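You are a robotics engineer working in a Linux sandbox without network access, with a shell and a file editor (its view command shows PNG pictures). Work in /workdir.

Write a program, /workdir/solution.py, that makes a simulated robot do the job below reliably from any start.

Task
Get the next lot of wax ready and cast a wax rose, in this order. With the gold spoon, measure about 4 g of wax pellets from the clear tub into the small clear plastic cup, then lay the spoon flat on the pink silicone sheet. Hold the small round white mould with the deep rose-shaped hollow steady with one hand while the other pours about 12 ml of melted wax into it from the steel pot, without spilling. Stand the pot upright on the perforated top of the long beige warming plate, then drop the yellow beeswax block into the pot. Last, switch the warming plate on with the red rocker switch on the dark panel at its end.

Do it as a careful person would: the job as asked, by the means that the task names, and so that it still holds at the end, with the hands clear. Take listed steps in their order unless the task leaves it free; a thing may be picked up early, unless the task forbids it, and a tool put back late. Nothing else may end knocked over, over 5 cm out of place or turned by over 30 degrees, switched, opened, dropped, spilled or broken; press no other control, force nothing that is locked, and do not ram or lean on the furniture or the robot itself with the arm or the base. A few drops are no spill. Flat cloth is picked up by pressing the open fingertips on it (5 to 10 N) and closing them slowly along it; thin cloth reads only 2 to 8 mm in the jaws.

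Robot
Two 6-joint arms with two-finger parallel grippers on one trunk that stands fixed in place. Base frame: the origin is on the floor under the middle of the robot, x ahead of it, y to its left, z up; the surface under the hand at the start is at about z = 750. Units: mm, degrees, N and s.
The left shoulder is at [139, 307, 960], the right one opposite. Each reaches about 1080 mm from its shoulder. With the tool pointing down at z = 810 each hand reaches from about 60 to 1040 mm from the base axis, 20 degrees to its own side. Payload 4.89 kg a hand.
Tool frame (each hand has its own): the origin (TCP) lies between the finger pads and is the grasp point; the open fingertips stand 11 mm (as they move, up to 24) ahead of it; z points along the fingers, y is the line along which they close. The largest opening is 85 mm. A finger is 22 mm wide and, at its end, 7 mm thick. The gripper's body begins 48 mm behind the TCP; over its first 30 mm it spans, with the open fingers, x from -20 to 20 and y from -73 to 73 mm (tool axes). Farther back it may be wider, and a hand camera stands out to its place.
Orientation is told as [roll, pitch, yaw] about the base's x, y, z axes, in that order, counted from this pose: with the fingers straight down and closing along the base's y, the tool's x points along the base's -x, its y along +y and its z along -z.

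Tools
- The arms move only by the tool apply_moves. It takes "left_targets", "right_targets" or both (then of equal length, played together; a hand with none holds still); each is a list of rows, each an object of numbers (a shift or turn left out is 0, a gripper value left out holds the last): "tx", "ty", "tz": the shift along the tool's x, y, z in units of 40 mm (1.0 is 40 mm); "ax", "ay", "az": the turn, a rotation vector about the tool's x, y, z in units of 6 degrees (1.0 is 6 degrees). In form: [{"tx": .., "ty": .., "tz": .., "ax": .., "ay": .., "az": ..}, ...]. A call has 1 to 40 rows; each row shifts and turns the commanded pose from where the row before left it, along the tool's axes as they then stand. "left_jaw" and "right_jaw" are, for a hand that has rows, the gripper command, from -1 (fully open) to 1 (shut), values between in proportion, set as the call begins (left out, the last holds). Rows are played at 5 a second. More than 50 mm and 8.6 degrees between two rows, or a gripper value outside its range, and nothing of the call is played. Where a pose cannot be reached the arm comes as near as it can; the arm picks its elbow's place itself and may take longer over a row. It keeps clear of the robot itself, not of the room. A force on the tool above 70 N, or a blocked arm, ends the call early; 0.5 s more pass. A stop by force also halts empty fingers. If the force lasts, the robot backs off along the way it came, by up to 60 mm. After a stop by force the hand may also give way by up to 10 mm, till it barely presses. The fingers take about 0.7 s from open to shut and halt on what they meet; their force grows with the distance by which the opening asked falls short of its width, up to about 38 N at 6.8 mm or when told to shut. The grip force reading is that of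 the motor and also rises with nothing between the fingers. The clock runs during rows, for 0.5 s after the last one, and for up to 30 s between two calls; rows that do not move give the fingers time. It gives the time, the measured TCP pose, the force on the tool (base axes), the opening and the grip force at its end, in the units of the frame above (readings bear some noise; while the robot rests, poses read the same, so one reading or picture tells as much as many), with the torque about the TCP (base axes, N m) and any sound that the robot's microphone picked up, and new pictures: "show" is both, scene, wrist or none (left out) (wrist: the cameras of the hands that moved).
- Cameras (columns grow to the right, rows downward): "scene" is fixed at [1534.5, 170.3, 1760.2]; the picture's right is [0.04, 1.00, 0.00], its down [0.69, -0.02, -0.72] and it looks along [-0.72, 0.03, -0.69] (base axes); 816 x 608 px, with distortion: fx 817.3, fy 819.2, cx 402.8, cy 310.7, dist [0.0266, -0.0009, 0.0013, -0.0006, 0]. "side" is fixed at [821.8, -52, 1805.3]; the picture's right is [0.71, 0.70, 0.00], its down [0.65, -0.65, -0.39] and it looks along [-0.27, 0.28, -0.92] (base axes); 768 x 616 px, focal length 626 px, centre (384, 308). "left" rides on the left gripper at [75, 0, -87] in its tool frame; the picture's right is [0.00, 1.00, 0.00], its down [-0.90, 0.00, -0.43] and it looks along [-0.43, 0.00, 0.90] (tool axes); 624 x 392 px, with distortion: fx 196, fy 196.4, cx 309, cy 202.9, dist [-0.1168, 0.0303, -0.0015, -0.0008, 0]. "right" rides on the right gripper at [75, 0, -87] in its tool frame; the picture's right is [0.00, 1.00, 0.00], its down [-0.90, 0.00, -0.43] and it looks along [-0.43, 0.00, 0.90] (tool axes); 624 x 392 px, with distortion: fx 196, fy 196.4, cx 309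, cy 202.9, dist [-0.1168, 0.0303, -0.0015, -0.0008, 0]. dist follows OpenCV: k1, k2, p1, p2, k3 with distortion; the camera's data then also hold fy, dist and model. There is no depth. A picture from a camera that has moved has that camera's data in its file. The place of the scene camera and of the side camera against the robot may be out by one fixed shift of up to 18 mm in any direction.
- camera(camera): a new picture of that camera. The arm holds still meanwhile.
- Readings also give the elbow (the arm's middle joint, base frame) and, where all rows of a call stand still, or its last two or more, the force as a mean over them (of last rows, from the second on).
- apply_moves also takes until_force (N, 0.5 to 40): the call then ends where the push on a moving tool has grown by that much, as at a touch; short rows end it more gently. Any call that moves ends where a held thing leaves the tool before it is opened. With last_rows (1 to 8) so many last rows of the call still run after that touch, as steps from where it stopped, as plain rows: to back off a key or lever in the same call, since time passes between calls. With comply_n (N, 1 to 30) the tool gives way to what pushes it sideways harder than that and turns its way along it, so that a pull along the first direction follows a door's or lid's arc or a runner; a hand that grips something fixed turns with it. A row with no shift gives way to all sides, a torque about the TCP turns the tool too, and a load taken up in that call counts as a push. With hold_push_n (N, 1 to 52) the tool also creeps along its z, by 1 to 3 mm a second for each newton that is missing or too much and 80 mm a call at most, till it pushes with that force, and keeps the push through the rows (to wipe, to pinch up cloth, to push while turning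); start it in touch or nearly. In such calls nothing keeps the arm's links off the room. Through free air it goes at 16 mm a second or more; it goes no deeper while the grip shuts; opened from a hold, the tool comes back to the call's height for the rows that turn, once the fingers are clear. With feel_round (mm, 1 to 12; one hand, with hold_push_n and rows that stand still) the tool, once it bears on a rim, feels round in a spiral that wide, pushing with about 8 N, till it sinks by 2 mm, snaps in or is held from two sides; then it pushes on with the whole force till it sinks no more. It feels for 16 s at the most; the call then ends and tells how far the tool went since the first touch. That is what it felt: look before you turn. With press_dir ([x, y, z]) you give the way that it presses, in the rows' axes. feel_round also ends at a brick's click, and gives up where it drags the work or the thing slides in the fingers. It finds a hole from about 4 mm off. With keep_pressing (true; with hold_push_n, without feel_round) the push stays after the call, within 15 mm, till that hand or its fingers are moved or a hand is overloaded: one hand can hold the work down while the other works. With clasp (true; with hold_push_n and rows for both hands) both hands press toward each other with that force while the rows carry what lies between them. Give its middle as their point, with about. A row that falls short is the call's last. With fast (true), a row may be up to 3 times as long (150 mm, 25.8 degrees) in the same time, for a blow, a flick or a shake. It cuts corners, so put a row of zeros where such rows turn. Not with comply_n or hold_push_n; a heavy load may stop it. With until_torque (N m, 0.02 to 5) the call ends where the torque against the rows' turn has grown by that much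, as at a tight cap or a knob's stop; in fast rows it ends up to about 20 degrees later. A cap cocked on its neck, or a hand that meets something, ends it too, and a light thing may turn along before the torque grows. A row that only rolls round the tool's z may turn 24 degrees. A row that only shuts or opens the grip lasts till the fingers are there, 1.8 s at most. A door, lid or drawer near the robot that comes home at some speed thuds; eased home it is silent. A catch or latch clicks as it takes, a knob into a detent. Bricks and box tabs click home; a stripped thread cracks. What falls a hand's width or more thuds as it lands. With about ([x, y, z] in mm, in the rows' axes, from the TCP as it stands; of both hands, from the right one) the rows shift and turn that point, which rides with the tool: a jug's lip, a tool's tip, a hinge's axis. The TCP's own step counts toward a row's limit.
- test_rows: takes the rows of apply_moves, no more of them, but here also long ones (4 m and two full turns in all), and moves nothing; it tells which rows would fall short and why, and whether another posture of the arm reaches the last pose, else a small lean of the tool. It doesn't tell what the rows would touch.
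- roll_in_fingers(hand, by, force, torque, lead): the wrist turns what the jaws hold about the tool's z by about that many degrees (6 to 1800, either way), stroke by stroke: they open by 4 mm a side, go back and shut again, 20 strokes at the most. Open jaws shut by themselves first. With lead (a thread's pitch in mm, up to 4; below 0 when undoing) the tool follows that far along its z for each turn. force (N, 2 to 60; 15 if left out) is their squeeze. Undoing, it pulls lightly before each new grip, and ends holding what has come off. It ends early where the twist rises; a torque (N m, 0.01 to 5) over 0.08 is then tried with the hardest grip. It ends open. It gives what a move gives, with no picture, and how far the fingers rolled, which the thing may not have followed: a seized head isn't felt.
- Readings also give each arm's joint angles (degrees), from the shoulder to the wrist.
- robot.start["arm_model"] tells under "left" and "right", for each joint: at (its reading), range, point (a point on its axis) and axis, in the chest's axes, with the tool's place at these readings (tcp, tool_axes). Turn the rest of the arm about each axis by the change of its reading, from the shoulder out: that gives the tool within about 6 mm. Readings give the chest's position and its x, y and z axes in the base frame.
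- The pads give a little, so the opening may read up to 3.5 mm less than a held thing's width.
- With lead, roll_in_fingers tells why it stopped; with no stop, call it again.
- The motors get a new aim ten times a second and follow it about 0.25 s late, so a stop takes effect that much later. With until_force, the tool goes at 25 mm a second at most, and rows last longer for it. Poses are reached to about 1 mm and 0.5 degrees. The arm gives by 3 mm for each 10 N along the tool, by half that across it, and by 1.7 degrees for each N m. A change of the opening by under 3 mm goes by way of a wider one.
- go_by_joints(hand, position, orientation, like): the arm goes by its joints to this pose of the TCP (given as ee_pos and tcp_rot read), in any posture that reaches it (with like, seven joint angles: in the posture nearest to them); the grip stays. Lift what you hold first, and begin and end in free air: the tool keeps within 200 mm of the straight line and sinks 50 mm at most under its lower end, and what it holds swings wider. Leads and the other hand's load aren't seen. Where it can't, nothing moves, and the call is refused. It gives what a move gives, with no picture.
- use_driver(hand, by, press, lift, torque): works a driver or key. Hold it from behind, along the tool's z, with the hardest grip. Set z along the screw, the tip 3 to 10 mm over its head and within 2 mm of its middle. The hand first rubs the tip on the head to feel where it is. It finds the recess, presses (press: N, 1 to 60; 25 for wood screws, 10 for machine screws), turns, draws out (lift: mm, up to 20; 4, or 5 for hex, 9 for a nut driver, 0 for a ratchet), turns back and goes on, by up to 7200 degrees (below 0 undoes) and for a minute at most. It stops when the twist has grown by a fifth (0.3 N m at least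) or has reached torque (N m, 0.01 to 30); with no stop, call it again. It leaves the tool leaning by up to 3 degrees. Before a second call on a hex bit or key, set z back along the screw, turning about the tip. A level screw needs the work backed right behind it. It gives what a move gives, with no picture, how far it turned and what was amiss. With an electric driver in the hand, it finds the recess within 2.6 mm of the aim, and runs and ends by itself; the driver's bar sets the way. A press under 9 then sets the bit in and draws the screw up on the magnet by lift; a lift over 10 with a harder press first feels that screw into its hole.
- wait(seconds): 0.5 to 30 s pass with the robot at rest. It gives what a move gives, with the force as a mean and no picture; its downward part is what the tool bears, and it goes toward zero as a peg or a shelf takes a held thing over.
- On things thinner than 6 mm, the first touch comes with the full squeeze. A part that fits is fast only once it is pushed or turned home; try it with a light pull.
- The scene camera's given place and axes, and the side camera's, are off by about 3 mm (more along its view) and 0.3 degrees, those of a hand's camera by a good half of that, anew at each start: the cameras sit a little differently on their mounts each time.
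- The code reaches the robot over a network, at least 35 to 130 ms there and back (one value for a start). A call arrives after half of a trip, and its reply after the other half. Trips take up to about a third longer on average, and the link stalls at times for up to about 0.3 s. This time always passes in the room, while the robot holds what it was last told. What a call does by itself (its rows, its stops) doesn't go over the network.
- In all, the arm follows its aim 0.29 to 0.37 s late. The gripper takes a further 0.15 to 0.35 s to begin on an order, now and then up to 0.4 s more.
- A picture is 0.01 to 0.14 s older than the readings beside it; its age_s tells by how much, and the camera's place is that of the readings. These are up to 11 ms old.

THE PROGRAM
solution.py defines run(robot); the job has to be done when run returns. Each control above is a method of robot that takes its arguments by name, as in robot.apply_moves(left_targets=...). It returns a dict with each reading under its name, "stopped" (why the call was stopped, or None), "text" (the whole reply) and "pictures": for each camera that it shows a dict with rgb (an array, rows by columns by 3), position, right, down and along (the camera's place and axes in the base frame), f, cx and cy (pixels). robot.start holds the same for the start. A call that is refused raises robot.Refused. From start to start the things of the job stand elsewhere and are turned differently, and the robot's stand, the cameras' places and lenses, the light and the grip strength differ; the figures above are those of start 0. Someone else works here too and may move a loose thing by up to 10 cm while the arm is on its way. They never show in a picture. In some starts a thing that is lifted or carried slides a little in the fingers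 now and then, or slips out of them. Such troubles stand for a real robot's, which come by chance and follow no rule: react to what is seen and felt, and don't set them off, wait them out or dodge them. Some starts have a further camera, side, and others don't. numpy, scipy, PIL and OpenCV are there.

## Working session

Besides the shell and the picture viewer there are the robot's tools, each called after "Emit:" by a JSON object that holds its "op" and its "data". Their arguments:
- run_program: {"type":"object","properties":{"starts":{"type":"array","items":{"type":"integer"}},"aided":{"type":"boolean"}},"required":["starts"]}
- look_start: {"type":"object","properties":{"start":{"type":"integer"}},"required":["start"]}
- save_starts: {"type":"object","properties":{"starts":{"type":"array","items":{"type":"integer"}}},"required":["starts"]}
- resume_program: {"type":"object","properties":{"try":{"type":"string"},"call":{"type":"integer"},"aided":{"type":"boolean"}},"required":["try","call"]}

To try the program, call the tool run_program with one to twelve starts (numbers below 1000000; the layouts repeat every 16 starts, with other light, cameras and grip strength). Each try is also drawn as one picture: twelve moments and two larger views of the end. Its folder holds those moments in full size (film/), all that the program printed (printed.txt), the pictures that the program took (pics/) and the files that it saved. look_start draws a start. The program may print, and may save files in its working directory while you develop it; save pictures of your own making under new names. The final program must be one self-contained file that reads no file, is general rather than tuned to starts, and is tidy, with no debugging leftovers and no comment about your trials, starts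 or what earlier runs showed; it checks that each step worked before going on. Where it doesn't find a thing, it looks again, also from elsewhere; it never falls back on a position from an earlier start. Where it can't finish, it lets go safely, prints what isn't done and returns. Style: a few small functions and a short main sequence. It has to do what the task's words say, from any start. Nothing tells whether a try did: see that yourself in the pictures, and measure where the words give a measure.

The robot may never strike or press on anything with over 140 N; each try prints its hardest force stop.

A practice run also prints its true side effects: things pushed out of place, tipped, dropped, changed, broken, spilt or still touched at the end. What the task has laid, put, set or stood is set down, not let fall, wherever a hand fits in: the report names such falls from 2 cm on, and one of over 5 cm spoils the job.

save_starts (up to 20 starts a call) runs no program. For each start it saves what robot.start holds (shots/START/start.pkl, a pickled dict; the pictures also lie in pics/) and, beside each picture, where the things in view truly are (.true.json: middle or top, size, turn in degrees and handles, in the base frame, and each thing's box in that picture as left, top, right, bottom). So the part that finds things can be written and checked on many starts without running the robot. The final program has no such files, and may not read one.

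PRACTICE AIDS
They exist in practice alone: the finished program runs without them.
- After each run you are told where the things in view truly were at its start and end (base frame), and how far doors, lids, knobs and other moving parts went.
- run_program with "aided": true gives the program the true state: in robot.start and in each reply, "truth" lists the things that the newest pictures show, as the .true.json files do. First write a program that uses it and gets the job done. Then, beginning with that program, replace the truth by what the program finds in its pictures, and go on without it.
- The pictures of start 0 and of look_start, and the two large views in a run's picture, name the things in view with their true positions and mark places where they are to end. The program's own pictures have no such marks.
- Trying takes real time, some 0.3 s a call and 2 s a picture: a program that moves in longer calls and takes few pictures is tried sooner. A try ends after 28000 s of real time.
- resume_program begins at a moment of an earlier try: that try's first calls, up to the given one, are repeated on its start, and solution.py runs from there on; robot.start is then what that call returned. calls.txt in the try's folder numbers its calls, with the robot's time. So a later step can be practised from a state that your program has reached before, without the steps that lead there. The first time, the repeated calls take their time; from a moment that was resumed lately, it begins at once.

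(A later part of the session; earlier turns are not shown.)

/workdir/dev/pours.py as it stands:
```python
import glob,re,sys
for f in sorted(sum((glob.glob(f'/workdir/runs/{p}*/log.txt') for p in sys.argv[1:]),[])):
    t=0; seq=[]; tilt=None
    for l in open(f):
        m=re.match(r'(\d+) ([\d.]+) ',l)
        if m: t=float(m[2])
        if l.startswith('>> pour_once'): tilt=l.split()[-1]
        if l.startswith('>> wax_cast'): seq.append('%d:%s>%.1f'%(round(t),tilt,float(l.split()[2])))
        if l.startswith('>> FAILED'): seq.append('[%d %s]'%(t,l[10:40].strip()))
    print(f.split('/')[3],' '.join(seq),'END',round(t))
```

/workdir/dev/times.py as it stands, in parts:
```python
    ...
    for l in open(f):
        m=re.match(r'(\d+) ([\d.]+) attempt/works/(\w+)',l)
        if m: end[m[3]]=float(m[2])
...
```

Emit:
{"op": "run_program", "data": {"starts": [236,237,238,239,240,241,242,243,244,245,246,247]}}

```text
start 236: the program ran to its end; ended at 415 s after 124 calls; force stops 0; side effects: none; picture: runs/032_start236/film.png
truly, at the start (base frame, mm): gold wax spoon middle [444.0, 347.0, 753.0], turned -67.0 degrees; tub of wax pellets middle [524.0, 500.0, 785.0], turned 176.0 degrees; small weighing cup middle [607.0, 274.0, 773.0], turned 130.0 degrees; pink silicone mould sheet middle [850.0, 475.0, 754.0], turned -89.0 degrees; steel melting pot middle [495.0, -47.0, 788.0], turned -21.0 degrees; white rose mould middle [474.0, -329.0, 768.0], turned -98.0 degrees; warming plate top top [777.0, 247.0, 859.0], turned -90.0 degrees; yellow beeswax block middle [356.0, 132.0, 758.0], turned 26.0 degrees; red warming plate switch middle [837.0, 412.0, 781.0], turned to -10.0 degrees (shut -10.0, open 10.0)
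truly, at the end (base frame, mm): gold wax spoon middle [849.0, 477.0, 761.0], turned 167.0 degrees; tub of wax pellets middle [524.0, 502.0, 785.0], turned 176.0 degrees; small weighing cup middle [607.0, 274.0, 773.0], turned 130.0 degrees; pink silicone mould sheet middle [850.0, 475.0, 754.0], turned -89.0 degrees; steel melting pot middle [765.0, 210.0, 897.0], turned -106.0 degrees; white rose mould middle [475.0, -330.0, 768.0], turned -98.0 degrees; warming plate top top [777.0, 247.0, 859.0], turned -90.0 degrees; yellow beeswax block middle [778.0, 251.0, 871.0], turned 31.0 degrees; red warming plate switch middle [837.0, 412.0, 781.0], turned to 10.0 degrees (shut -10.0, open 10.0); warming plate minus key middle [727.0, 407.0, 781.0], slid to -0.0 (shut 0.0, open 2.0); warming plate plus key middle [752.0, 408.0, 781.0], slid to -0.0 (shut 0.0, open 2.0); warming plate plug middle [773.0, -558.0, 807.0], turned -90.0 degrees; dial middle [800.0, -390.0, 798.0], turned to 0.0 degrees (shut 0.0, open 355.0); warming plate cord middle [699.0, -240.0, 757.0]; warming plate middle [788.0, 263.0, 804.0], turned -88.0 degrees; kitchen timer middle [800.0, -390.0, 767.0], turned -90.0 degrees
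truly, parts that move: red warming plate switch turns from -10 (shut) to 10 (open) degrees: -10 at the start, -10 to 10 on the way, 10 at the end; fan button slides from 0 (shut) to 2 (open) mm: -0 at the start, -0 to -0 on the way, -0 at the end; dial turns from 0 (shut) to 355 (open) degrees: 0 at the start, 0 to 0 on the way, 0 at the end; ring clamp screw turns from 0 (shut) to 360 (open) degrees: 0 at the start, 0 to 0 on the way, 0 at the end; microscope carriage slides from 0 (shut) to 85 (open) mm: 0.1 at the start, 0.1 to 0.1 on the way, 0.1 at the end; sprung tweezer leaf turns from 0 (shut) to 6 (open) degrees: -0 at the start, -0 to -0 on the way, -0 at the end; warming plate minus key slides from 0 (shut) to 2 (open) mm: -0 at the start, -0 to -0 on the way, -0 at the end; warming plate plus key slides from 0 (shut) to 2 (open) mm: -0 at the start, -0 to -0 on the way, -0 at the end
4.2 g of pellets are in the cup
12.0 ml of wax are in the mould
upright re-read 11.6 at 330 s

start 237: the program ran to its end; ended at 477 s after 141 calls; force stops 0; side effects: none; picture: runs/032_start237/film.png
truly, at the start (base frame, mm): gold wax spoon middle [447.0, 321.0, 753.0], turned 54.0 degrees; tub of wax pellets middle [525.0, 483.0, 785.0], turned -178.0 degrees; small weighing cup middle [576.0, 141.0, 773.0], turned 76.0 degrees; pink silicone mould sheet middle [850.0, 475.0, 754.0], turned -89.0 degrees; steel melting pot middle [505.0, -79.0, 788.0], turned -19.0 degrees; white rose mould middle [514.0, -343.0, 768.0], turned -66.0 degrees; warming plate top top [777.0, 247.0, 859.0], turned -90.0 degrees; yellow beeswax block middle [459.0, 193.0, 758.0], turned 98.0 degrees; red warming plate switch middle [837.0, 412.0, 781.0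], turned to -10.0 degrees (shut -10.0, open 10.0); warming plate cord middle [699.0, -240.0, 757.0]; warming plate minus key middle [727.0, 407.0, 781.0], slid to -0.0 (shut 0.0, open 2.0); fan button middle [804.0, 41.0, 779.0], slid to -0.0 (shut 0.0, open 2.0); warming plate plus key middle [752.0, 408.0, 781.0], slid to -0.0 (shut 0.0, open 2.0)
truly, at the end (base frame, mm): gold wax spoon middle [850.0, 476.0, 761.0], turned 1.0 degrees; tub of wax pellets middle [528.0, 478.0, 785.0], turned -178.0 degrees; small weighing cup middle [576.0, 141.0, 773.0], turned 76.0 degrees; pink silicone mould sheet middle [850.0, 475.0, 754.0], turned -89.0 degrees; steel melting pot middle [763.0, 207.0, 897.0], turned -105.0 degrees; white rose mould middle [511.0, -342.0, 768.0], turned -67.0 degrees; warming plate top top [777.0, 247.0, 859.0], turned -90.0 degrees; yellow beeswax block middle [773.0, 242.0, 871.0], turned 89.0 degrees; red warming plate switch middle [837.0, 412.0, 781.0], turned to 10.0 degrees (shut -10.0, open 10.0); warming plate minus key middle [727.0, 407.0, 781.0], slid to -0.0 (shut 0.0, open 2.0); warming plate plus key middle [752.0, 408.0, 781.0], slid to -0.0 (shut 0.0, open 2.0); warming plate plug middle [773.0, -558.0, 807.0], turned -90.0 degrees; dial middle [800.0, -390.0, 798.0], turned to 0.0 degrees (shut 0.0, open 355.0); warming plate cord middle [699.0, -240.0, 757.0]; warming plate middle [788.0, 263.0, 804.0], turned -88.0 degrees
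truly, parts that move: red warming plate switch turns from -10 (shut) to 10 (open) degrees: -10 at the start, -10 to 10 on the way, 10 at the end; warming plate minus key slides from 0 (shut) to 2 (open) mm: -0 at the start, -0 to -0 on the way, -0 at the end; fan button slides from 0 (shut) to 2 (open) mm: -0 at the start, -0 to -0 on the way, -0 at the end; warming plate plus key slides from 0 (shut) to 2 (open) mm: -0 at the start, -0 to -0 on the way, -0 at the end; dial turns from 0 (shut) to 355 (open) degrees: 0 at the start, 0 to 0 on the way, 0 at the end; ring clamp screw turns from 0 (shut) to 360 (open) degrees: 0 at the start, 0 to 0 on the way, 0 at the end; microscope carriage slides from 0 (shut) to 85 (open) mm: 0.1 at the start, 0.1 to 0.1 on the way, 0.1 at the end; sprung tweezer leaf turns from 0 (shut) to 6 (open) degrees: -0 at the start, -0 to -0 on the way, -0 at the end
4.1 g of pellets are in the cup
cast_rose: the left hand has no clear way
cast_rose: the pot slid in the fingers
11.3 ml of wax are in the mould
upright re-read 10.7 at 385 s

start 238: the program ran to its end; ended at 405 s after 115 calls; force stops 0; side effects: none; picture: runs/032_start238/film.png
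truly, at the start (base frame, mm): gold wax spoon middle [447.0, 224.0, 753.0], turned 164.0 degrees; tub of wax pellets middle [473.0, 437.0, 785.0], turned -160.0 degrees; small weighing cup middle [652.0, 90.0, 773.0], turned -159.0 degrees; pink silicone mould sheet middle [900.0, 475.0, 754.0], turned -89.0 degrees; steel melting pot middle [479.0, -221.0, 788.0], turned -80.0 degrees; white rose mould middle [673.0, -76.0, 768.0], turned 9.0 degrees; warming plate top top [827.0, 247.0, 859.0], turned -90.0 degrees; yellow beeswax block middle [451.0, 90.0, 758.0], turned 68.0 degrees; warming plate cord middle [749.0, -240.0, 757.0]; fan button middle [854.0, 41.0, 779.0], slid to -0.0 (shut 0.0, open 2.0); blue hand fan middle [875.0, 47.0, 768.0], turned -74.0 degrees; white wax petal middle [791.0, 621.0, 771.0], turned -73.0 degrees
truly, at the end (base frame, mm): gold wax spoon middle [897.0, 476.0, 761.0], turned 166.0 degrees; tub of wax pellets middle [472.0, 439.0, 785.0], turned -158.0 degrees; small weighing cup middle [652.0, 90.0, 773.0], turned -159.0 degrees; pink silicone mould sheet middle [900.0, 475.0, 754.0], turned -89.0 degrees; steel melting pot middle [802.0, 207.0, 897.0], turned -142.0 degrees; white rose mould middle [676.0, -77.0, 768.0], turned 11.0 degrees; warming plate top top [827.0, 247.0, 859.0], turned -90.0 degrees; yellow beeswax block middle [833.0, 235.0, 871.0], turned 68.0 degrees; red warming plate switch middle [887.0, 412.0, 781.0], turned to 10.0 degrees (shut -10.0, open 10.0); warming plate minus key middle [777.0, 407.0, 781.0], slid to -0.0 (shut 0.0, open 2.0); warming plate plus key middle [802.0, 408.0, 781.0], slid to -0.0 (shut 0.0, open 2.0)
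truly, parts that move: fan button slides from 0 (shut) to 2 (open) mm: -0 at the start, -0 to -0 on the way, -0 at the end; dial turns from 0 (shut) to 355 (open) degrees: 0 at the start, 0 to 0 on the way, 0 at the end; ring clamp screw turns from 0 (shut) to 360 (open) degrees: 0 at the start, 0 to 0 on the way, 0 at the end; microscope carriage slides from 0 (shut) to 85 (open) mm: 0.1 at the start, 0.1 to 0.1 on the way, 0.1 at the end; sprung tweezer leaf turns from 0 (shut) to 6 (open) degrees: -0 at the start, -0 to -0 on the way, -0 at the end; fan rotor turns from 0 (shut) to 360 (open) degrees: 0 at the start, 0 to 0 on the way, 0 at the end; red warming plate switch turns from -10 (shut) to 10 (open) degrees: -10 at the start, -10 to 10 on the way, 10 at the end; warming plate plus key slides from 0 (shut) to 2 (open) mm: -0 at the start, -0 to -0 on the way, -0 at the end
3.8 g of pellets are in the cup
11.6 ml of wax are in the mould
upright re-read 11.3 at 319 s

start 239: the program ran to its end; ended at 397 s after 127 calls; force stops 0; side effects: none; picture: runs/032_start239/film.png
truly, at the start (base frame, mm): gold wax spoon middle [575.0, 418.0, 753.0], turned -15.0 degrees; tub of wax pellets middle [564.0, 263.0, 785.0], turned 32.0 degrees; small weighing cup middle [565.0, 129.0, 773.0], turned 153.0 degrees; pink silicone mould sheet middle [850.0, 475.0, 754.0], turned -89.0 degrees; steel melting pot middle [450.0, -79.0, 788.0], turned -36.0 degrees; white rose mould middle [521.0, -325.0, 768.0], turned 20.0 degrees; warming plate top top [777.0, 247.0, 859.0], turned -90.0 degrees; yellow beeswax block middle [349.0, 138.0, 758.0], turned 41.0 degrees; red warming plate switch middle [837.0, 412.0, 781.0], turned to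 -10.0 degrees (shut -10.0, open 10.0); warming plate middle [788.0, 263.0, 804.0], turned -88.0 degrees; warming plate cord middle [699.0, -240.0, 757.0]; fan button middle [804.0, 41.0, 779.0], slid to -0.0 (shut 0.0, open 2.0); white wax petal middle [741.0, 621.0, 771.0], turned -73.0 degrees; white petal veiner middle [741.0, 621.0, 760.0], turned -73.0 degrees; orange modelling tool middle [817.0, 588.0, 760.0], turned -132.0 degrees; blue hand fan middle [825.0, 47.0, 768.0], turned -74.0 degrees
truly, at the end (base frame, mm): gold wax spoon middle [851.0, 475.0, 761.0], turned 0.0 degrees; tub of wax pellets middle [566.0, 262.0, 785.0], turned 32.0 degrees; small weighing cup middle [565.0, 129.0, 773.0], turned 153.0 degrees; pink silicone mould sheet middle [850.0, 475.0, 754.0], turned -89.0 degrees; steel melting pot middle [772.0, 207.0, 897.0], turned -105.0 degrees; white rose mould middle [521.0, -325.0, 768.0], turned 20.0 degrees; warming plate top top [777.0, 247.0, 859.0], turned -90.0 degrees; yellow beeswax block middle [786.0, 249.0, 871.0], turned 45.0 degrees; red warming plate switch middle [837.0, 412.0, 781.0], turned to 10.0 degrees (shut -10.0, open 10.0); warming plate minus key middle [727.0, 407.0, 781.0], slid to -0.0 (shut 0.0, open 2.0); warming plate plus key middle [752.0, 408.0, 781.0], slid to -0.0 (shut 0.0, open 2.0); warming plate plug middle [773.0, -558.0, 807.0], turned -90.0 degrees; dial middle [800.0, -390.0, 798.0], turned to 0.0 degrees (shut 0.0, open 355.0); warming plate cord middle [699.0, -240.0, 757.0]; warming plate middle [788.0, 263.0, 804.0], turned -88.0 degrees; kitchen timer middle [800.0, -390.0, 767.0], turned -90.0 degrees
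truly, parts that move: red warming plate switch turns from -10 (shut) to 10 (open) degrees: -10 at the start, -10 to 10 on the way, 10 at the end; fan button slides from 0 (shut) to 2 (open) mm: -0 at the start, -0 to -0 on the way, -0 at the end; hot plate knob turns from 0 (shut) to 240 (open) degrees: 0 at the start, 0 to 0 on the way, 0 at the end; dial turns from 0 (shut) to 355 (open) degrees: 0 at the start, 0 to 0 on the way, 0 at the end; microscope carriage slides from 0 (shut) to 85 (open) mm: 0.1 at the start, 0.1 to 0.1 on the way, 0.1 at the end; sprung tweezer leaf turns from 0 (shut) to 6 (open) degrees: -0 at the start, -0 to -0 on the way, -0 at the end; fan rotor turns from 0 (shut) to 360 (open) degrees: 0 at the start, 0 to 0 on the way, 0 at the end; warming plate plus key slides from 0 (shut) to 2 (open) mm: -0 at the start, -0 to -0 on the way, -0 at the end
4.0 g of pellets are in the cup
12.3 ml of wax are in the mould
upright re-read 12.0 at 311 s

start 240: the program ran to its end; ended at 388 s after 116 calls; force stops 0; side effects: none; picture: runs/032_start240/film.png
truly, at the start (base frame, mm): gold wax spoon middle [354.0, 311.0, 753.0], turned 86.0 degrees; tub of wax pellets middle [455.0, 546.0, 785.0], turned 37.0 degrees; small weighing cup middle [530.0, 136.0, 773.0], turned -88.0 degrees; pink silicone mould sheet middle [850.0, 475.0, 754.0], turned -89.0 degrees; steel melting pot middle [500.0, -90.0, 788.0], turned -90.0 degrees; white rose mould middle [623.0, -62.0, 768.0], turned 1.0 degrees; warming plate top top [777.0, 247.0, 859.0], turned -90.0 degrees; yellow beeswax block middle [490.0, 302.0, 758.0], turned 68.0 degrees; red warming plate switch middle [837.0, 412.0, 781.0], turned to -10.0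 degrees (shut -10.0, open 10.0); white wax petal middle [741.0, 621.0, 771.0], turned -73.0 degrees; warming plate plus key middle [752.0, 408.0, 781.0], slid to -0.0 (shut 0.0, open 2.0); white petal veiner middle [741.0, 621.0, 760.0], turned -73.0 degrees; fan button middle [804.0, 41.0, 779.0], slid to -0.0 (shut 0.0, open 2.0); hot plate knob middle [785.0, 688.0, 773.0], turned to 0.0 degrees (shut 0.0, open 240.0); orange modelling tool middle [817.0, 588.0, 760.0], turned -132.0 degrees; blue hand fan middle [825.0, 47.0, 768.0], turned -74.0 degrees
truly, at the end (base frame, mm): gold wax spoon middle [848.0, 476.0, 761.0], turned 165.0 degrees; tub of wax pellets middle [455.0, 547.0, 785.0], turned 36.0 degrees; small weighing cup middle [530.0, 136.0, 773.0], turned -88.0 degrees; pink silicone mould sheet middle [850.0, 475.0, 754.0], turned -89.0 degrees; steel melting pot middle [776.0, 205.0, 897.0], turned -111.0 degrees; white rose mould middle [626.0, -63.0, 768.0], turned 2.0 degrees; warming plate top top [777.0, 247.0, 859.0], turned -90.0 degrees; yellow beeswax block middle [792.0, 244.0, 871.0], turned 64.0 degrees; red warming plate switch middle [837.0, 412.0, 781.0], turned to 10.0 degrees (shut -10.0, open 10.0); warming plate minus key middle [727.0, 407.0, 781.0], slid to -0.0 (shut 0.0, open 2.0); warming plate plus key middle [752.0, 408.0, 781.0], slid to -0.0 (shut 0.0, open 2.0); dial middle [800.0, -390.0, 798.0], turned to 0.0 degrees (shut 0.0, open 355.0); warming plate cord middle [699.0, -240.0, 757.0]; warming plate middle [788.0, 263.0, 804.0], turned -88.0 degrees
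truly, parts that move: red warming plate switch turns from -10 (shut) to 10 (open) degrees: -10 at the start, -10 to 10 on the way, 10 at the end; warming plate plus key slides from 0 (shut) to 2 (open) mm: -0 at the start, -0 to -0 on the way, -0 at the end; fan button slides from 0 (shut) to 2 (open) mm: -0 at the start, -0 to -0 on the way, -0 at the end; hot plate knob turns from 0 (shut) to 240 (open) degrees: 0 at the start, 0 to 0 on the way, 0 at the end; dial turns from 0 (shut) to 355 (open) degrees: 0 at the start, 0 to 0 on the way, 0 at the end; ring clamp screw turns from 0 (shut) to 360 (open) degrees: 0 at the start, 0 to 0 on the way, 0 at the end; microscope carriage slides from 0 (shut) to 85 (open) mm: 0.1 at the start, 0.1 to 0.1 on the way, 0.1 at the end; sprung tweezer leaf turns from 0 (shut) to 6 (open) degrees: -0 at the start, -0 to -0 on the way, -0 at the end
3.8 g of pellets are in the cup
11.6 ml of wax are in the mould
upright re-read 11.3 at 309 s

start 241: the program ran to its end; ended at 442 s after 131 calls; force stops 0; side effects: none; picture: runs/032_start241/film.png
truly, at the start (base frame, mm): gold wax spoon middle [407.0, 460.0, 753.0], turned 149.0 degrees; tub of wax pellets middle [585.0, 543.0, 785.0], turned 124.0 degrees; small weighing cup middle [380.0, 225.0, 773.0], turned 115.0 degrees; pink silicone mould sheet middle [850.0, 475.0, 754.0], turned -89.0 degrees; steel melting pot middle [470.0, -83.0, 788.0], turned -90.0 degrees; white rose mould middle [627.0, -298.0, 768.0], turned -108.0 degrees; warming plate top top [777.0, 247.0, 859.0], turned -90.0 degrees; yellow beeswax block middle [489.0, 193.0, 758.0], turned 85.0 degrees; red warming plate switch middle [837.0, 412.0, 781.0], turned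 to -10.0 degrees (shut -10.0, open 10.0); warming plate middle [788.0, 263.0, 804.0], turned -88.0 degrees
truly, at the end (base frame, mm): gold wax spoon middle [849.0, 473.0, 761.0], turned 0.0 degrees; tub of wax pellets middle [585.0, 544.0, 785.0], turned 124.0 degrees; small weighing cup middle [380.0, 225.0, 773.0], turned 115.0 degrees; pink silicone mould sheet middle [850.0, 475.0, 754.0], turned -89.0 degrees; steel melting pot middle [768.0, 207.0, 897.0], turned -104.0 degrees; white rose mould middle [626.0, -298.0, 768.0], turned -109.0 degrees; warming plate top top [777.0, 247.0, 859.0], turned -90.0 degrees; yellow beeswax block middle [777.0, 248.0, 871.0], turned 91.0 degrees; red warming plate switch middle [837.0, 412.0, 781.0], turned to 10.0 degrees (shut -10.0, open 10.0); warming plate minus key middle [727.0, 407.0, 781.0], slid to -0.0 (shut 0.0, open 2.0); warming plate plus key middle [752.0, 408.0, 781.0], slid to -0.0 (shut 0.0, open 2.0); warming plate plug middle [773.0, -558.0, 807.0], turned -90.0 degrees; dial middle [800.0, -390.0, 798.0], turned to 0.0 degrees (shut 0.0, open 355.0); warming plate cord middle [699.0, -240.0, 757.0]; warming plate middle [788.0, 263.0, 804.0], turned -88.0 degrees; kitchen timer middle [800.0, -390.0, 767.0], turned -90.0 degrees
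truly, parts that move: red warming plate switch turns from -10 (shut) to 10 (open) degrees: -10 at the start, -10 to 10 on the way, 10 at the end; fan button slides from 0 (shut) to 2 (open) mm: -0 at the start, -0 to -0 on the way, -0 at the end; dial turns from 0 (shut) to 355 (open) degrees: 0 at the start, 0 to 0 on the way, 0 at the end; ring clamp screw turns from 0 (shut) to 360 (open) degrees: 0 at the start, 0 to 0 on the way, 0 at the end; microscope carriage slides from 0 (shut) to 85 (open) mm: 0.1 at the start, 0.1 to 0.1 on the way, 0.1 at the end; sprung tweezer leaf turns from 0 (shut) to 6 (open) degrees: -0 at the start, -0 to -0 on the way, -0 at the end; hot plate knob turns from 0 (shut) to 240 (open) degrees: 0 at the start, 0 to 0 on the way, 0 at the end; fan rotor turns from 0 (shut) to 360 (open) degrees: 0 at the start, 0 to 0 on the way, 0 at the end
4.0 g of pellets are in the cup
11.6 ml of wax are in the mould
upright re-read 11.3 at 360 s

start 242: the program ran to its end; ended at 462 s after 141 calls; force stops 0; side effects: none; picture: runs/032_start242/film.png
truly, at the start (base frame, mm): gold wax spoon middle [467.0, 523.0, 753.0], turned 16.0 degrees; tub of wax pellets middle [468.0, 388.0, 785.0], turned -161.0 degrees; small weighing cup middle [353.0, 162.0, 773.0], turned 35.0 degrees; pink silicone mould sheet middle [800.0, 475.0, 754.0], turned -89.0 degrees; steel melting pot middle [379.0, -126.0, 788.0], turned 98.0 degrees; white rose mould middle [579.0, -167.0, 768.0], turned -179.0 degrees; warming plate top top [727.0, 247.0, 859.0], turned -90.0 degrees; yellow beeswax block middle [308.0, 317.0, 758.0], turned 10.0 degrees; white wax petal middle [691.0, 621.0, 771.0], turned -73.0 degrees
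truly, at the end (base frame, mm): gold wax spoon middle [799.0, 477.0, 761.0], turned 2.0 degrees; tub of wax pellets middle [470.0, 391.0, 785.0], turned -159.0 degrees; small weighing cup middle [353.0, 162.0, 773.0], turned 35.0 degrees; pink silicone mould sheet middle [800.0, 475.0, 754.0], turned -89.0 degrees; steel melting pot middle [765.0, 255.0, 897.0], turned 15.0 degrees; white rose mould middle [579.0, -167.0, 768.0], turned -179.0 degrees; warming plate top top [727.0, 247.0, 859.0], turned -90.0 degrees; yellow beeswax block middle [728.0, 248.0, 871.0], turned 15.0 degrees; red warming plate switch middle [787.0, 412.0, 781.0], turned to 10.0 degrees (shut -10.0, open 10.0); warming plate minus key middle [677.0, 407.0, 781.0], slid to -0.0 (shut 0.0, open 2.0); warming plate plus key middle [702.0, 408.0, 781.0], slid to -0.0 (shut 0.0, open 2.0); warming plate plug middle [723.0, -558.0, 807.0], turned -90.0 degrees; dial middle [750.0, -390.0, 798.0], turned to 0.0 degrees (shut 0.0, open 355.0); warming plate cord middle [649.0, -240.0, 757.0]; warming plate middle [738.0, 263.0, 804.0], turned -88.0 degrees; kitchen timer middle [750.0, -390.0, 767.0], turned -90.0 degrees
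truly, parts that move: fan button slides from 0 (shut) to 2 (open) mm: -0 at the start, -0 to -0 on the way, -0 at the end; fan rotor turns from 0 (shut) to 360 (open) degrees: 0 at the start, 0 to 0 on the way, 0 at the end; dial turns from 0 (shut) to 355 (open) degrees: 0 at the start, 0 to 0 on the way, 0 at the end; hot plate knob turns from 0 (shut) to 240 (open) degrees: 0 at the start, 0 to 0 on the way, 0 at the end; ring clamp screw turns from 0 (shut) to 360 (open) degrees: 0 at the start, 0 to 0 on the way, 0 at the end; microscope carriage slides from 0 (shut) to 85 (open) mm: 0.1 at the start, 0.1 to 0.1 on the way, 0.1 at the end; sprung tweezer leaf turns from 0 (shut) to 6 (open) degrees: -0 at the start, -0 to -0 on the way, -0 at the end; right focus knob turns from 0 (shut) to 720 (open) degrees: 1 at the start, 1 to 1 on the way, 1 at the end
4.2 g of pellets are in the cup
12.3 ml of wax are in the mould
upright re-read 12.3 at 385 s

start 243: the program ran to its end; ended at 425 s after 116 calls; force stops 0; side effects: none; picture: runs/032_start243/film.png
truly, at the start (base frame, mm): gold wax spoon middle [386.0, 268.0, 753.0], turned 47.0 degrees; tub of wax pellets middle [433.0, 557.0, 785.0], turned -58.0 degrees; small weighing cup middle [585.0, 162.0, 773.0], turned 107.0 degrees; pink silicone mould sheet middle [849.0, 525.0, 754.0], turned -89.0 degrees; steel melting pot middle [553.0, -52.0, 788.0], turned -96.0 degrees; white rose mould middle [450.0, -280.0, 768.0], turned -143.0 degrees; warming plate top top [776.0, 298.0, 859.0], turned -90.0 degrees; yellow beeswax block middle [379.0, 80.0, 758.0], turned -103.0 degrees; red warming plate switch middle [837.0, 462.0, 781.0], turned to -10.0 degrees (shut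 -10.0, open 10.0); warming plate minus key middle [727.0, 457.0, 781.0], slid to -0.0 (shut 0.0, open 2.0); warming plate plus key middle [752.0, 458.0, 781.0], slid to -0.0 (shut 0.0, open 2.0); warming plate middle [788.0, 313.0, 804.0], turned -88.0 degrees; white wax petal middle [741.0, 671.0, 771.0], turned -73.0 degrees; white petal veiner middle [741.0, 671.0, 760.0], turned -73.0 degrees; orange modelling tool middle [817.0, 639.0, 760.0], turned -132.0 degrees
truly, at the end (base frame, mm): gold wax spoon middle [849.0, 527.0, 761.0], turned 165.0 degrees; tub of wax pellets middle [433.0, 556.0, 785.0], turned -58.0 degrees; small weighing cup middle [585.0, 162.0, 773.0], turned 107.0 degrees; pink silicone mould sheet middle [849.0, 525.0, 754.0], turned -89.0 degrees; steel melting pot middle [743.0, 268.0, 897.0], turned -152.0 degrees; white rose mould middle [449.0, -279.0, 768.0], turned -143.0 degrees; warming plate top top [776.0, 298.0, 859.0], turned -90.0 degrees; yellow beeswax block middle [778.0, 286.0, 871.0], turned -108.0 degrees; red warming plate switch middle [837.0, 462.0, 781.0], turned to 10.0 degrees (shut -10.0, open 10.0); warming plate minus key middle [727.0, 457.0, 781.0], slid to -0.0 (shut 0.0, open 2.0); warming plate plug middle [774.0, -508.0, 807.0], turned -90.0 degrees; warming plate plus key middle [752.0, 458.0, 781.0], slid to -0.0 (shut 0.0, open 2.0); warming plate middle [788.0, 313.0, 804.0], turned -88.0 degrees; dial middle [800.0, -340.0, 798.0], turned to 0.0 degrees (shut 0.0, open 355.0)
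truly, parts that move: red warming plate switch turns from -10 (shut) to 10 (open) degrees: -10 at the start, -10 to 10 on the way, 10 at the end; warming plate minus key slides from 0 (shut) to 2 (open) mm: -0 at the start, -0 to -0 on the way, -0 at the end; warming plate plus key slides from 0 (shut) to 2 (open) mm: -0 at the start, -0 to -0 on the way, -0 at the end; fan button slides from 0 (shut) to 2 (open) mm: -0 at the start, -0 to -0 on the way, -0 at the end; dial turns from 0 (shut) to 355 (open) degrees: 0 at the start, 0 to 0 on the way, 0 at the end; ring clamp screw turns from 0 (shut) to 360 (open) degrees: 0 at the start, 0 to 0 on the way, 0 at the end; microscope carriage slides from 0 (shut) to 85 (open) mm: 0.1 at the start, 0.1 to 0.1 on the way, 0.1 at the end; sprung tweezer leaf turns from 0 (shut) to 6 (open) degrees: -0 at the start, -0 to -0 on the way, -0 at the end
4.0 g of pellets are in the cup
12.0 ml of wax are in the mould
upright re-read 12.0 at 332 s

start 244: the program ran to its end; ended at 418 s after 117 calls; force stops 0; side effects: none; picture: runs/032_start244/film.png
truly, at the start (base frame, mm): gold wax spoon middle [386.0, 240.0, 752.0], turned -160.0 degrees; tub of wax pellets middle [502.0, 519.0, 785.0], turned -132.0 degrees; small weighing cup middle [633.0, 211.0, 773.0], turned 123.0 degrees; pink silicone mould sheet middle [849.0, 475.0, 754.0], turned -89.0 degrees; steel melting pot middle [561.0, -44.0, 788.0], turned -97.0 degrees; white rose mould middle [429.0, -312.0, 768.0], turned -104.0 degrees; warming plate top top [776.0, 248.0, 859.0], turned -90.0 degrees; yellow beeswax block middle [363.0, 147.0, 758.0], turned 56.0 degrees; white wax petal middle [741.0, 621.0, 771.0], turned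 -73.0 degrees; warming plate middle [788.0, 263.0, 804.0], turned -88.0 degrees; white petal veiner middle [741.0, 621.0, 760.0], turned -73.0 degrees; orange modelling tool middle [817.0, 589.0, 760.0], turned -132.0 degrees; hot plate knob middle [785.0, 688.0, 773.0], turned to 0.0 degrees (shut 0.0, open 240.0); grey spray head middle [990.0, 661.0, 857.0], turned 29.0 degrees; white wax offcut middle [863.0, 650.0, 753.0], turned -66.0 degrees; white wax offcut middle [862.0, 664.0, 754.0], turned -68.0 degrees
truly, at the end (base frame, mm): gold wax spoon middle [849.0, 477.0, 761.0], turned 2.0 degrees; tub of wax pellets middle [500.0, 518.0, 785.0], turned -132.0 degrees; small weighing cup middle [633.0, 211.0, 773.0], turned 123.0 degrees; pink silicone mould sheet middle [850.0, 475.0, 754.0], turned -89.0 degrees; steel melting pot middle [739.0, 232.0, 897.0], turned -165.0 degrees; white rose mould middle [427.0, -311.0, 768.0], turned -102.0 degrees; warming plate top top [776.0, 248.0, 859.0], turned -90.0 degrees; yellow beeswax block middle [776.0, 240.0, 871.0], turned 60.0 degrees; red warming plate switch middle [837.0, 412.0, 781.0], turned to 10.0 degrees (shut -10.0, open 10.0); warming plate minus key middle [727.0, 407.0, 781.0], slid to -0.0 (shut 0.0, open 2.0); warming plate plus key middle [752.0, 408.0, 781.0], slid to -0.0 (shut 0.0, open 2.0); warming plate plug middle [774.0, -558.0, 807.0], turned -90.0 degrees; dial middle [800.0, -390.0, 798.0], turned to 0.0 degrees (shut 0.0, open 355.0); warming plate cord middle [699.0, -240.0, 757.0]; warming plate middle [788.0, 263.0, 804.0], turned -88.0 degrees; kitchen timer middle [800.0, -390.0, 767.0], turned -90.0 degrees
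truly, parts that move: hot plate knob turns from 0 (shut) to 240 (open) degrees: 0 at the start, 0 to 0 on the way, 0 at the end; dial turns from 0 (shut) to 355 (open) degrees: 0 at the start, 0 to 0 on the way, 0 at the end; ring clamp screw turns from 0 (shut) to 360 (open) degrees: 0 at the start, 0 to 0 on the way, 0 at the end; microscope carriage slides from 0 (shut) to 85 (open) mm: 0.1 at the start, 0.1 to 0.1 on the way, 0.1 at the end; sprung tweezer leaf turns from 0 (shut) to 6 (open) degrees: -0 at the start, -0 to -0 on the way, -0 at the end; red warming plate switch turns from -10 (shut) to 10 (open) degrees: -10 at the start, -10 to 10 on the way, 10 at the end; warming plate minus key slides from 0 (shut) to 2 (open) mm: -0 at the start, -0 to -0 on the way, -0 at the end; warming plate plus key slides from 0 (shut) to 2 (open) mm: -0 at the start, -0 to -0 on the way, -0 at the end
4.1 g of pellets are in the cup
11.3 ml of wax are in the mould
upright re-read 11.6 at 327 s

start 245: the program ran to its end; ended at 455 s after 142 calls; force stops 0; side effects: gold spoon doesn't lie flat; picture: runs/032_start245/film.png
truly, at the start (base frame, mm): gold wax spoon middle [548.0, 517.0, 753.0], turned 42.0 degrees; tub of wax pellets middle [557.0, 308.0, 785.0], turned -74.0 degrees; small weighing cup middle [508.0, 184.0, 773.0], turned -155.0 degrees; pink silicone mould sheet middle [850.0, 475.0, 754.0], turned -89.0 degrees; steel melting pot middle [500.0, -90.0, 788.0], turned -90.0 degrees; white rose mould middle [364.0, -251.0, 768.0], turned -128.0 degrees; warming plate top top [777.0, 247.0, 859.0], turned -90.0 degrees; yellow beeswax block middle [366.0, 108.0, 758.0], turned -130.0 degrees; warming plate middle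 [788.0, 263.0, 804.0], turned -88.0 degrees; white wax petal middle [741.0, 621.0, 771.0], turned -73.0 degrees; white petal veiner middle [741.0, 621.0, 760.0], turned -73.0 degrees; fan button middle [804.0, 41.0, 779.0], slid to -0.0 (shut 0.0, open 2.0); warming plate cord middle [699.0, -240.0, 757.0]; orange modelling tool middle [817.0, 588.0, 760.0], turned -132.0 degrees; hot plate knob middle [785.0, 688.0, 773.0], turned to 0.0 degrees (shut 0.0, open 240.0); blue hand fan middle [825.0, 47.0, 768.0], turned -74.0 degrees
truly, at the end (base frame, mm): gold wax spoon middle [849.0, 476.0, 761.0], turned 1.0 degrees; tub of wax pellets middle [562.0, 308.0, 785.0], turned -76.0 degrees; small weighing cup middle [508.0, 184.0, 773.0], turned -155.0 degrees; pink silicone mould sheet middle [850.0, 475.0, 754.0], turned -89.0 degrees; steel melting pot middle [779.0, 204.0, 897.0], turned -67.0 degrees; white rose mould middle [363.0, -251.0, 768.0], turned -128.0 degrees; warming plate top top [777.0, 247.0, 859.0], turned -90.0 degrees; yellow beeswax block middle [762.0, 239.0, 871.0], turned -132.0 degrees; red warming plate switch middle [837.0, 412.0, 781.0], turned to 10.0 degrees (shut -10.0, open 10.0); warming plate minus key middle [727.0, 407.0, 781.0], slid to -0.0 (shut 0.0, open 2.0); warming plate plus key middle [752.0, 408.0, 781.0], slid to -0.0 (shut 0.0, open 2.0); warming plate plug middle [773.0, -558.0, 807.0], turned -90.0 degrees; dial middle [800.0, -390.0, 798.0], turned to 0.0 degrees (shut 0.0, open 355.0); warming plate cord middle [699.0, -240.0, 757.0]; warming plate middle [788.0, 263.0, 804.0], turned -88.0 degrees; kitchen timer middle [800.0, -390.0, 767.0], turned -90.0 degrees
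truly, parts that move: fan button slides from 0 (shut) to 2 (open) mm: -0 at the start, -0 to -0 on the way, -0 at the end; hot plate knob turns from 0 (shut) to 240 (open) degrees: 0 at the start, 0 to 0 on the way, 0 at the end; dial turns from 0 (shut) to 355 (open) degrees: 0 at the start, 0 to 0 on the way, 0 at the end; microscope carriage slides from 0 (shut) to 85 (open) mm: 0.1 at the start, 0.1 to 0.1 on the way, 0.1 at the end; sprung tweezer leaf turns from 0 (shut) to 6 (open) degrees: -0 at the start, -0 to -0 on the way, -0 at the end; red warming plate switch turns from -10 (shut) to 10 (open) degrees: -10 at the start, -10 to 10 on the way, 10 at the end; warming plate minus key slides from 0 (shut) to 2 (open) mm: -0 at the start, -0 to -0 on the way, -0 at the end; warming plate plus key slides from 0 (shut) to 2 (open) mm: -0 at the start, -0 to -0 on the way, -0 at the end
measure_pellets: the spoon slipped out of the left hand
4.0 g of pellets are in the cup
11.3 ml of wax are in the mould
upright re-read 11.3 at 369 s

start 246: the program ran to its end; ended at 412 s after 117 calls; force stops 0; side effects: none; picture: runs/032_start246/film.png
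truly, at the start (base frame, mm): gold wax spoon middle [349.0, 208.0, 753.0], turned 91.0 degrees; tub of wax pellets middle [533.0, 591.0, 785.0], turned -13.0 degrees; small weighing cup middle [623.0, 143.0, 773.0], turned -114.0 degrees; pink silicone mould sheet middle [850.0, 525.0, 754.0], turned -89.0 degrees; steel melting pot middle [505.0, -38.0, 788.0], turned -180.0 degrees; white rose mould middle [614.0, -264.0, 768.0], turned -58.0 degrees; warming plate top top [777.0, 297.0, 859.0], turned -90.0 degrees; yellow beeswax block middle [509.0, 221.0, 758.0], turned -104.0 degrees; red warming plate switch middle [837.0, 462.0, 781.0], turned to -10.0 degrees (shut -10.0, open 10.0); fan button middle [804.0, 91.0, 779.0], slid to -0.0 (shut 0.0, open 2.0); warming plate cord middle [699.0, -190.0, 757.0]; white wax petal middle [741.0, 671.0, 771.0], turned -73.0 degrees; blue hand fan middle [825.0, 97.0, 768.0], turned -74.0 degrees; warming plate middle [788.0, 313.0, 804.0], turned -88.0 degrees; white petal veiner middle [741.0, 671.0, 760.0], turned -73.0 degrees; orange modelling tool middle [817.0, 638.0, 760.0], turned -132.0 degrees
truly, at the end (base frame, mm): gold wax spoon middle [849.0, 527.0, 761.0], turned 2.0 degrees; tub of wax pellets middle [532.0, 593.0, 785.0], turned -15.0 degrees; small weighing cup middle [623.0, 143.0, 773.0], turned -114.0 degrees; pink silicone mould sheet middle [850.0, 525.0, 754.0], turned -89.0 degrees; steel melting pot middle [748.0, 265.0, 897.0], turned -121.0 degrees; white rose mould middle [613.0, -264.0, 768.0], turned -58.0 degrees; warming plate top top [777.0, 297.0, 859.0], turned -90.0 degrees; yellow beeswax block middle [768.0, 301.0, 871.0], turned -107.0 degrees; red warming plate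 switch middle [837.0, 462.0, 781.0], turned to 10.0 degrees (shut -10.0, open 10.0); warming plate minus key middle [727.0, 457.0, 781.0], slid to -0.0 (shut 0.0, open 2.0); warming plate plug middle [773.0, -508.0, 807.0], turned -90.0 degrees; warming plate plus key middle [752.0, 458.0, 781.0], slid to -0.0 (shut 0.0, open 2.0); warming plate middle [788.0, 313.0, 804.0], turned -88.0 degrees; dial middle [800.0, -340.0, 798.0], turned to 0.0 degrees (shut 0.0, open 355.0)
truly, parts that move: red warming plate switch turns from -10 (shut) to 10 (open) degrees: -10 at the start, -10 to 10 on the way, 10 at the end; fan button slides from 0 (shut) to 2 (open) mm: -0 at the start, -0 to -0 on the way, -0 at the end; dial turns from 0 (shut) to 355 (open) degrees: 0 at the start, 0 to 0 on the way, 0 at the end; ring clamp screw turns from 0 (shut) to 360 (open) degrees: 0 at the start, 0 to 0 on the way, 0 at the end; microscope carriage slides from 0 (shut) to 85 (open) mm: 0.1 at the start, 0.1 to 0.1 on the way, 0.1 at the end; sprung tweezer leaf turns from 0 (shut) to 6 (open) degrees: -0 at the start, -0 to -0 on the way, -0 at the end; fan rotor turns from 0 (shut) to 360 (open) degrees: 0 at the start, 0 to 0 on the way, 0 at the end; hot plate knob turns from 0 (shut) to 240 (open) degrees: 0 at the start, 0 to 0 on the way, 0 at the end
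3.8 g of pellets are in the cup
11.6 ml of wax are in the mould
upright re-read 11.0 at 329 s

start 247: the program ran to its end; ended at 472 s after 131 calls; force stops 0; side effects: none; picture: runs/032_start247/film.png
truly, at the start (base frame, mm): gold wax spoon middle [498.0, 470.0, 753.0], turned 167.0 degrees; tub of wax pellets middle [587.0, 590.0, 785.0], turned -156.0 degrees; small weighing cup middle [616.0, 173.0, 773.0], turned 26.0 degrees; pink silicone mould sheet middle [850.0, 525.0, 754.0], turned -89.0 degrees; steel melting pot middle [459.0, 41.0, 788.0], turned 178.0 degrees; white rose mould middle [418.0, -266.0, 768.0], turned 138.0 degrees; warming plate top top [777.0, 297.0, 859.0], turned -90.0 degrees; yellow beeswax block middle [354.0, 169.0, 758.0], turned 75.0 degrees; red warming plate switch middle [837.0, 462.0, 781.0], turned to -10.0 degrees (shut -10.0, open 10.0); warming plate minus key middle [727.0, 457.0, 781.0], slid to -0.0 (shut 0.0, open 2.0)
truly, at the end (base frame, mm): gold wax spoon middle [848.0, 526.0, 761.0], turned 1.0 degrees; tub of wax pellets middle [584.0, 593.0, 785.0], turned -155.0 degrees; small weighing cup middle [616.0, 173.0, 773.0], turned 26.0 degrees; pink silicone mould sheet middle [850.0, 525.0, 754.0], turned -89.0 degrees; steel melting pot middle [742.0, 273.0, 897.0], turned -148.0 degrees; white rose mould middle [419.0, -266.0, 768.0], turned 138.0 degrees; warming plate top top [777.0, 297.0, 859.0], turned -90.0 degrees; yellow beeswax block middle [774.0, 295.0, 871.0], turned 76.0 degrees; red warming plate switch middle [837.0, 462.0, 781.0], turned to 10.0 degrees (shut -10.0, open 10.0); warming plate minus key middle [727.0, 457.0, 781.0], slid to -0.0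 (shut 0.0, open 2.0); warming plate plug middle [773.0, -508.0, 807.0], turned -90.0 degrees; warming plate plus key middle [752.0, 458.0, 781.0], slid to -0.0 (shut 0.0, open 2.0); warming plate middle [788.0, 313.0, 804.0], turned -88.0 degrees; dial middle [800.0, -340.0, 798.0], turned to 0.0 degrees (shut 0.0, open 355.0)
truly, parts that move: red warming plate switch turns from -10 (shut) to 10 (open) degrees: -10 at the start, -10 to 10 on the way, 10 at the end; warming plate minus key slides from 0 (shut) to 2 (open) mm: -0 at the start, -0 to -0 on the way, -0 at the end; fan button slides from 0 (shut) to 2 (open) mm: -0 at the start, -0 to -0 on the way, -0 at the end; dial turns from 0 (shut) to 355 (open) degrees: 0 at the start, 0 to 0 on the way, 0 at the end; warming plate plus key slides from 0 (shut) to 2 (open) mm: -0 at the start, -0 to -0 on the way, -0 at the end; ring clamp screw turns from 0 (shut) to 360 (open) degrees: 0 at the start, 0 to 0 on the way, 0 at the end; microscope carriage slides from 0 (shut) to 85 (open) mm: 0.1 at the start, 0.1 to 0.1 on the way, 0.1 at the end; sprung tweezer leaf turns from 0 (shut) to 6 (open) degrees: -0 at the start, -0 to -0 on the way, -0 at the end
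4.3 g of pellets are in the cup
12.3 ml of wax are in the mould
upright re-read 12.6 at 378 s
```

```bash
cd /workdir; python dev/pours.py 032; grep -n 'spoon\|FAILED\|lay_' runs/032_start245/log.txt | cut -c1-230 | sed 's#attempt/works/##'
```

```text
032_start236 268:None>0.0 283:53.2>3.9 297:54.05>6.5 312:55.36>10.7 326:54.76>12.0 330:54.76>11.7 END 415
032_start237 [206 the left hand has no clear way] 256:None>0.0 [256 the pot slid in the fingers] 289:None>0.0 306:53.2>0.0 320:54.6>0.0 334:56.0>0.0 350:57.4>5.0 365:57.74>7.4 381:58.74>11.3 385:58.74>10.7 END 477
032_start238 254:None>0.0 270:53.2>3.0 285:54.47>6.5 300:55.36>9.4 316:55.24>11.7 319:55.24>11.3 END 405
032_start239 219:None>0.0 234:53.2>0.0 249:54.6>5.7 263:54.63>6.3 278:56.03>9.7 292:55.5>11.0 307:55.37>12.3 311:55.37>12.0 END 397
032_start240 248:None>0.0 264:53.2>4.1 278:53.95>7.4 292:54.54>9.7 306:54.52>11.7 309:54.52>11.3 END 388
032_start241 296:None>0.0 312:53.2>2.6 327:54.6>6.8 341:55.09>9.4 356:55.06>11.7 360:55.06>11.3 END 442
032_start242 290:None>0.0 306:53.2>0.0 321:54.6>6.1 336:54.42>7.0 351:55.82>9.7 366:55.6>11.0 382:55.47>12.3 385:55.47>12.3 END 462
032_start243 267:None>0.0 284:53.2>0.0 298:54.6>4.8 313:55.04>7.7 328:55.73>12.0 332:55.73>12.0 END 425
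032_start244 264:None>0.0 280:53.2>0.0 295:54.6>6.3 309:54.3>7.9 324:55.51>11.3 327:55.51>11.7 END 418
032_start245 [50 the spoon slipped out of the l] 306:None>0.0 322:53.2>4.1 336:53.95>7.2 351:54.74>11.0 365:54.14>11.3 369:54.14>11.3 END 455
032_start246 268:None>0.0 284:53.2>2.8 297:54.57>7.9 311:54.12>10.4 325:53.72>11.7 329:53.72>11.0 END 412
032_start247 299:None>0.0 315:53.2>0.0 330:54.6>7.4 344:54.0>8.1 359:55.4>11.0 374:54.8>12.3 378:54.8>12.6 END 472
6:6 32.0 measure_pellets/take_spoon/pick_up/park/travel r 7 [477.6, -421.8, 1078.1] [0.1, -0.1, 0.0] F [0.6, -0.3, -0.3] w 85.3 0.1 
7:7 37.1 measure_pellets/take_spoon/pick_up/approach/travel l 17 [580.8, 547.5, 872.7] [-0.2, 0.0, 42.1] F [1.0, 0.5, -0.6] w 21.8 0.0 
8:>> find_close spoon [504.4, 476.0, 757.0] -138 moved 2.0
9:8 39.3 measure_pellets/take_spoon/pick_up l 5 [581.0, 544.6, 799.0] [-0.2, 0.0, 42.1] F [-0.4, 1.1, 0.4] w 21.8 0.1 
10:9 40.4 measure_pellets/take_spoon/pick_up l 2 [580.7, 544.8, 781.9] [-0.2, 0.1, 42.1] F [-0.3, 0.7, -0.4] w 21.8 0.0 
11:10 42.5 measure_pellets/take_spoon/pick_up l 9 [580.5, 544.7, 774.0] [-0.2, 0.1, 42.1] F [0.5, 0.3, 1.0] w 21.8 0.0 ["stopped in row 7 (left hand): the force on the tool changed by as much as was asked; the comman
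12:11 45.0 measure_pellets/take_spoon/pick_up l 6 [580.5, 544.7, 774.1] [-0.2, 0.0, 42.0] F [0.2, 0.1, 0.7] w 4.5 36.2 
13:12 47.5 measure_pellets/take_spoon/pick_up l 9 [579.9, 544.4, 843.2] [0.1, 0.2, 42.1] F [-0.1, 0.4, -0.6] w 4.5 36.4 
14:>> spoonful 0.29 bowl [-0.19, 0.16, -2.23] total 0.0
16:>> FAILED the spoon slipped out of the left hand
17:14 52.9 measure_pellets/take_spoon/pick_up/approach/travel l 5 [590.8, 477.6, 873.8] [0.0, 0.2, 38.0] F [0.2, -0.1, 0.1] w 21.9 0.0 
18:>> find_close spoon [514.46, 475.52, 757.0] -137 moved 61.0
19:15 55.2 measure_pellets/take_spoon/pick_up/approach/travel l 6 [591.2, 545.1, 875.3] [0.2, -0.1, 42.7] F [-0.4, 0.2, 0.5] w 21.9 0.1 
20:>> find_close spoon [514.69, 474.77, 757.0] -136 moved 1.0
21:16 57.3 measure_pellets/take_spoon/pick_up l 5 [589.1, 546.2, 797.8] [-0.1, -0.2, 43.6] F [-0.8, 0.1, 0.0] w 21.9 0.0 
22:17 58.5 measure_pellets/take_spoon/pick_up l 2 [589.6, 546.6, 781.2] [-0.1, -0.2, 43.7] F [-0.5, 0.0, -0.3] w 21.9 0.1 
23:18 60.5 measure_pellets/take_spoon/pick_up l 9 [589.9, 545.8, 774.1] [-0.1, -0.2, 43.7] F [1.2, -0.2, 0.3] w 21.9 0.1 ["stopped in row 7 (left hand): the force on the tool changed by as much as was asked; the comm
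24:19 62.9 measure_pellets/take_spoon/pick_up l 6 [589.9, 545.8, 774.2] [-0.1, -0.2, 43.6] F [-0.2, 0.6, 0.1] w 4.3 36.0 
25:20 65.4 measure_pellets/take_spoon/pick_up l 9 [588.1, 547.2, 844.6] [-0.1, -0.2, 43.7] F [0.6, 0.4, -0.3] w 4.3 36.9 
26:>> spoonful 3.42 bowl [0.0, 0.0, 0.0] total 0.0
29:>> spoonful 3.6 bowl [1.68, 0.95, -0.58] total 0.0
33:>> spoonful 25.5 bowl [1.68, 0.95, -0.58] total 0.0
36:>> spoonful 25.68 bowl [1.68, 0.95, -0.58] total 0.0
40:>> spoonful 3.5 bowl [1.68, 0.95, -0.58] total 1.03
44:>> spoonful 3.19 bowl [1.68, 0.95, -0.58] total 0.89
48:>> spoonful 28.4 bowl [1.68, 0.95, -0.58] total 0.89
51:>> spoonful 29.17 bowl [1.68, 0.95, -0.58] total 0.89
55:>> spoonful 5.22 bowl [1.68, 0.95, -0.58] total 2.05
59:>> spoonful 5.23 bowl [1.68, 0.95, -0.58] total 1.85
63:>> spoonful 27.67 bowl [1.68, 0.95, -0.58] total 1.85
66:>> spoonful 28.57 bowl [1.68, 0.95, -0.58] total 1.85
70:>> spoonful 6.08 bowl [1.68, 0.95, -0.58] total 2.99
74:>> spoonful 6.1 bowl [1.68, 0.95, -0.58] total 2.75
78:>> spoonful 24.03 bowl [1.68, 0.95, -0.58] total 2.75
81:>> spoonful 25.39 bowl [1.68, 0.95, -0.58] total 2.75
85:>> spoonful 3.77 bowl [1.68, 0.95, -0.58] total 3.76
89:>> spoonful 4.1 bowl [1.68, 0.95, -0.58] total 3.61
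93:>> spoonful 25.05 bowl [1.68, 0.95, -0.58] total 3.61
96:>> spoonful 25.32 bowl [0.28, 0.16, -0.48] total 3.61
99:>> spoonful 24.26 bowl [0.28, 0.16, -0.48] total 3.61
102:>> spoonful 24.09 bowl [0.53, -0.05, -3.01] total 3.61
105:>> spoonful 21.76 bowl [0.25, 0.45, -3.91] total 3.61
108:>> spoonful 18.78 bowl [0.36, -0.16, -3.71] total 3.61
111:>> spoonful 12.91 bowl [0.36, -0.16, -3.71] total 3.61
114:>> spoonful 13.46 bowl [0.36, -0.16, -3.71] total 3.61
118:>> spoonful 3.32 bowl [0.36, -0.16, -3.71] total 4.15
121:>> spoonful 3.32 bowl [0.36, -0.16, -3.71] total 4.02
122:73 253.7 lay_spoon/approach/travel l 30 [891.6, 477.2, 884.0] [-0.1, 1.9, 0.6] F [0.7, 0.1, -0.9] w 4.3 36.0 
124:>> spoonful 1.81 bowl [0.36, -0.16, -3.71] total 4.02
125:74 255.9 lay_spoon l 6 [892.8, 473.5, 815.3] [-0.1, 1.9, 0.6] F [0.4, 0.1, -0.7] w 4.3 35.6 
126:75 257.7 lay_spoon/set_down l 5 [892.2, 475.8, 794.5] [-0.1, 1.9, 0.6] F [0.5, -0.1, 0.2] w 4.3 36.6 
127:76 260.4 lay_spoon/set_down l 22 [892.5, 475.3, 782.5] [-0.1, 2.4, 0.6] F [-0.6, 0.8, 0.2] w 4.3 35.7 ["stopped in row 11 (left hand): the force on the tool changed by as much as was asked; the commanded pose now
128:77 262.7 lay_spoon/set_down/let_go l 5 [892.5, 475.3, 782.6] [-0.1, 2.4, 0.6] F [0.1, 0.3, -0.1] w 19.8 0.1 
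129:78 264.9 lay_spoon/set_down/let_go l 7 [895.5, 476.1, 863.9] [-0.1, 2.4, 0.6] F [0.0, -0.7, -0.3] w 19.8 0.0 
130:>> find_close spoon [789.0, 474.96, 765.0] -180 moved 1.0
```

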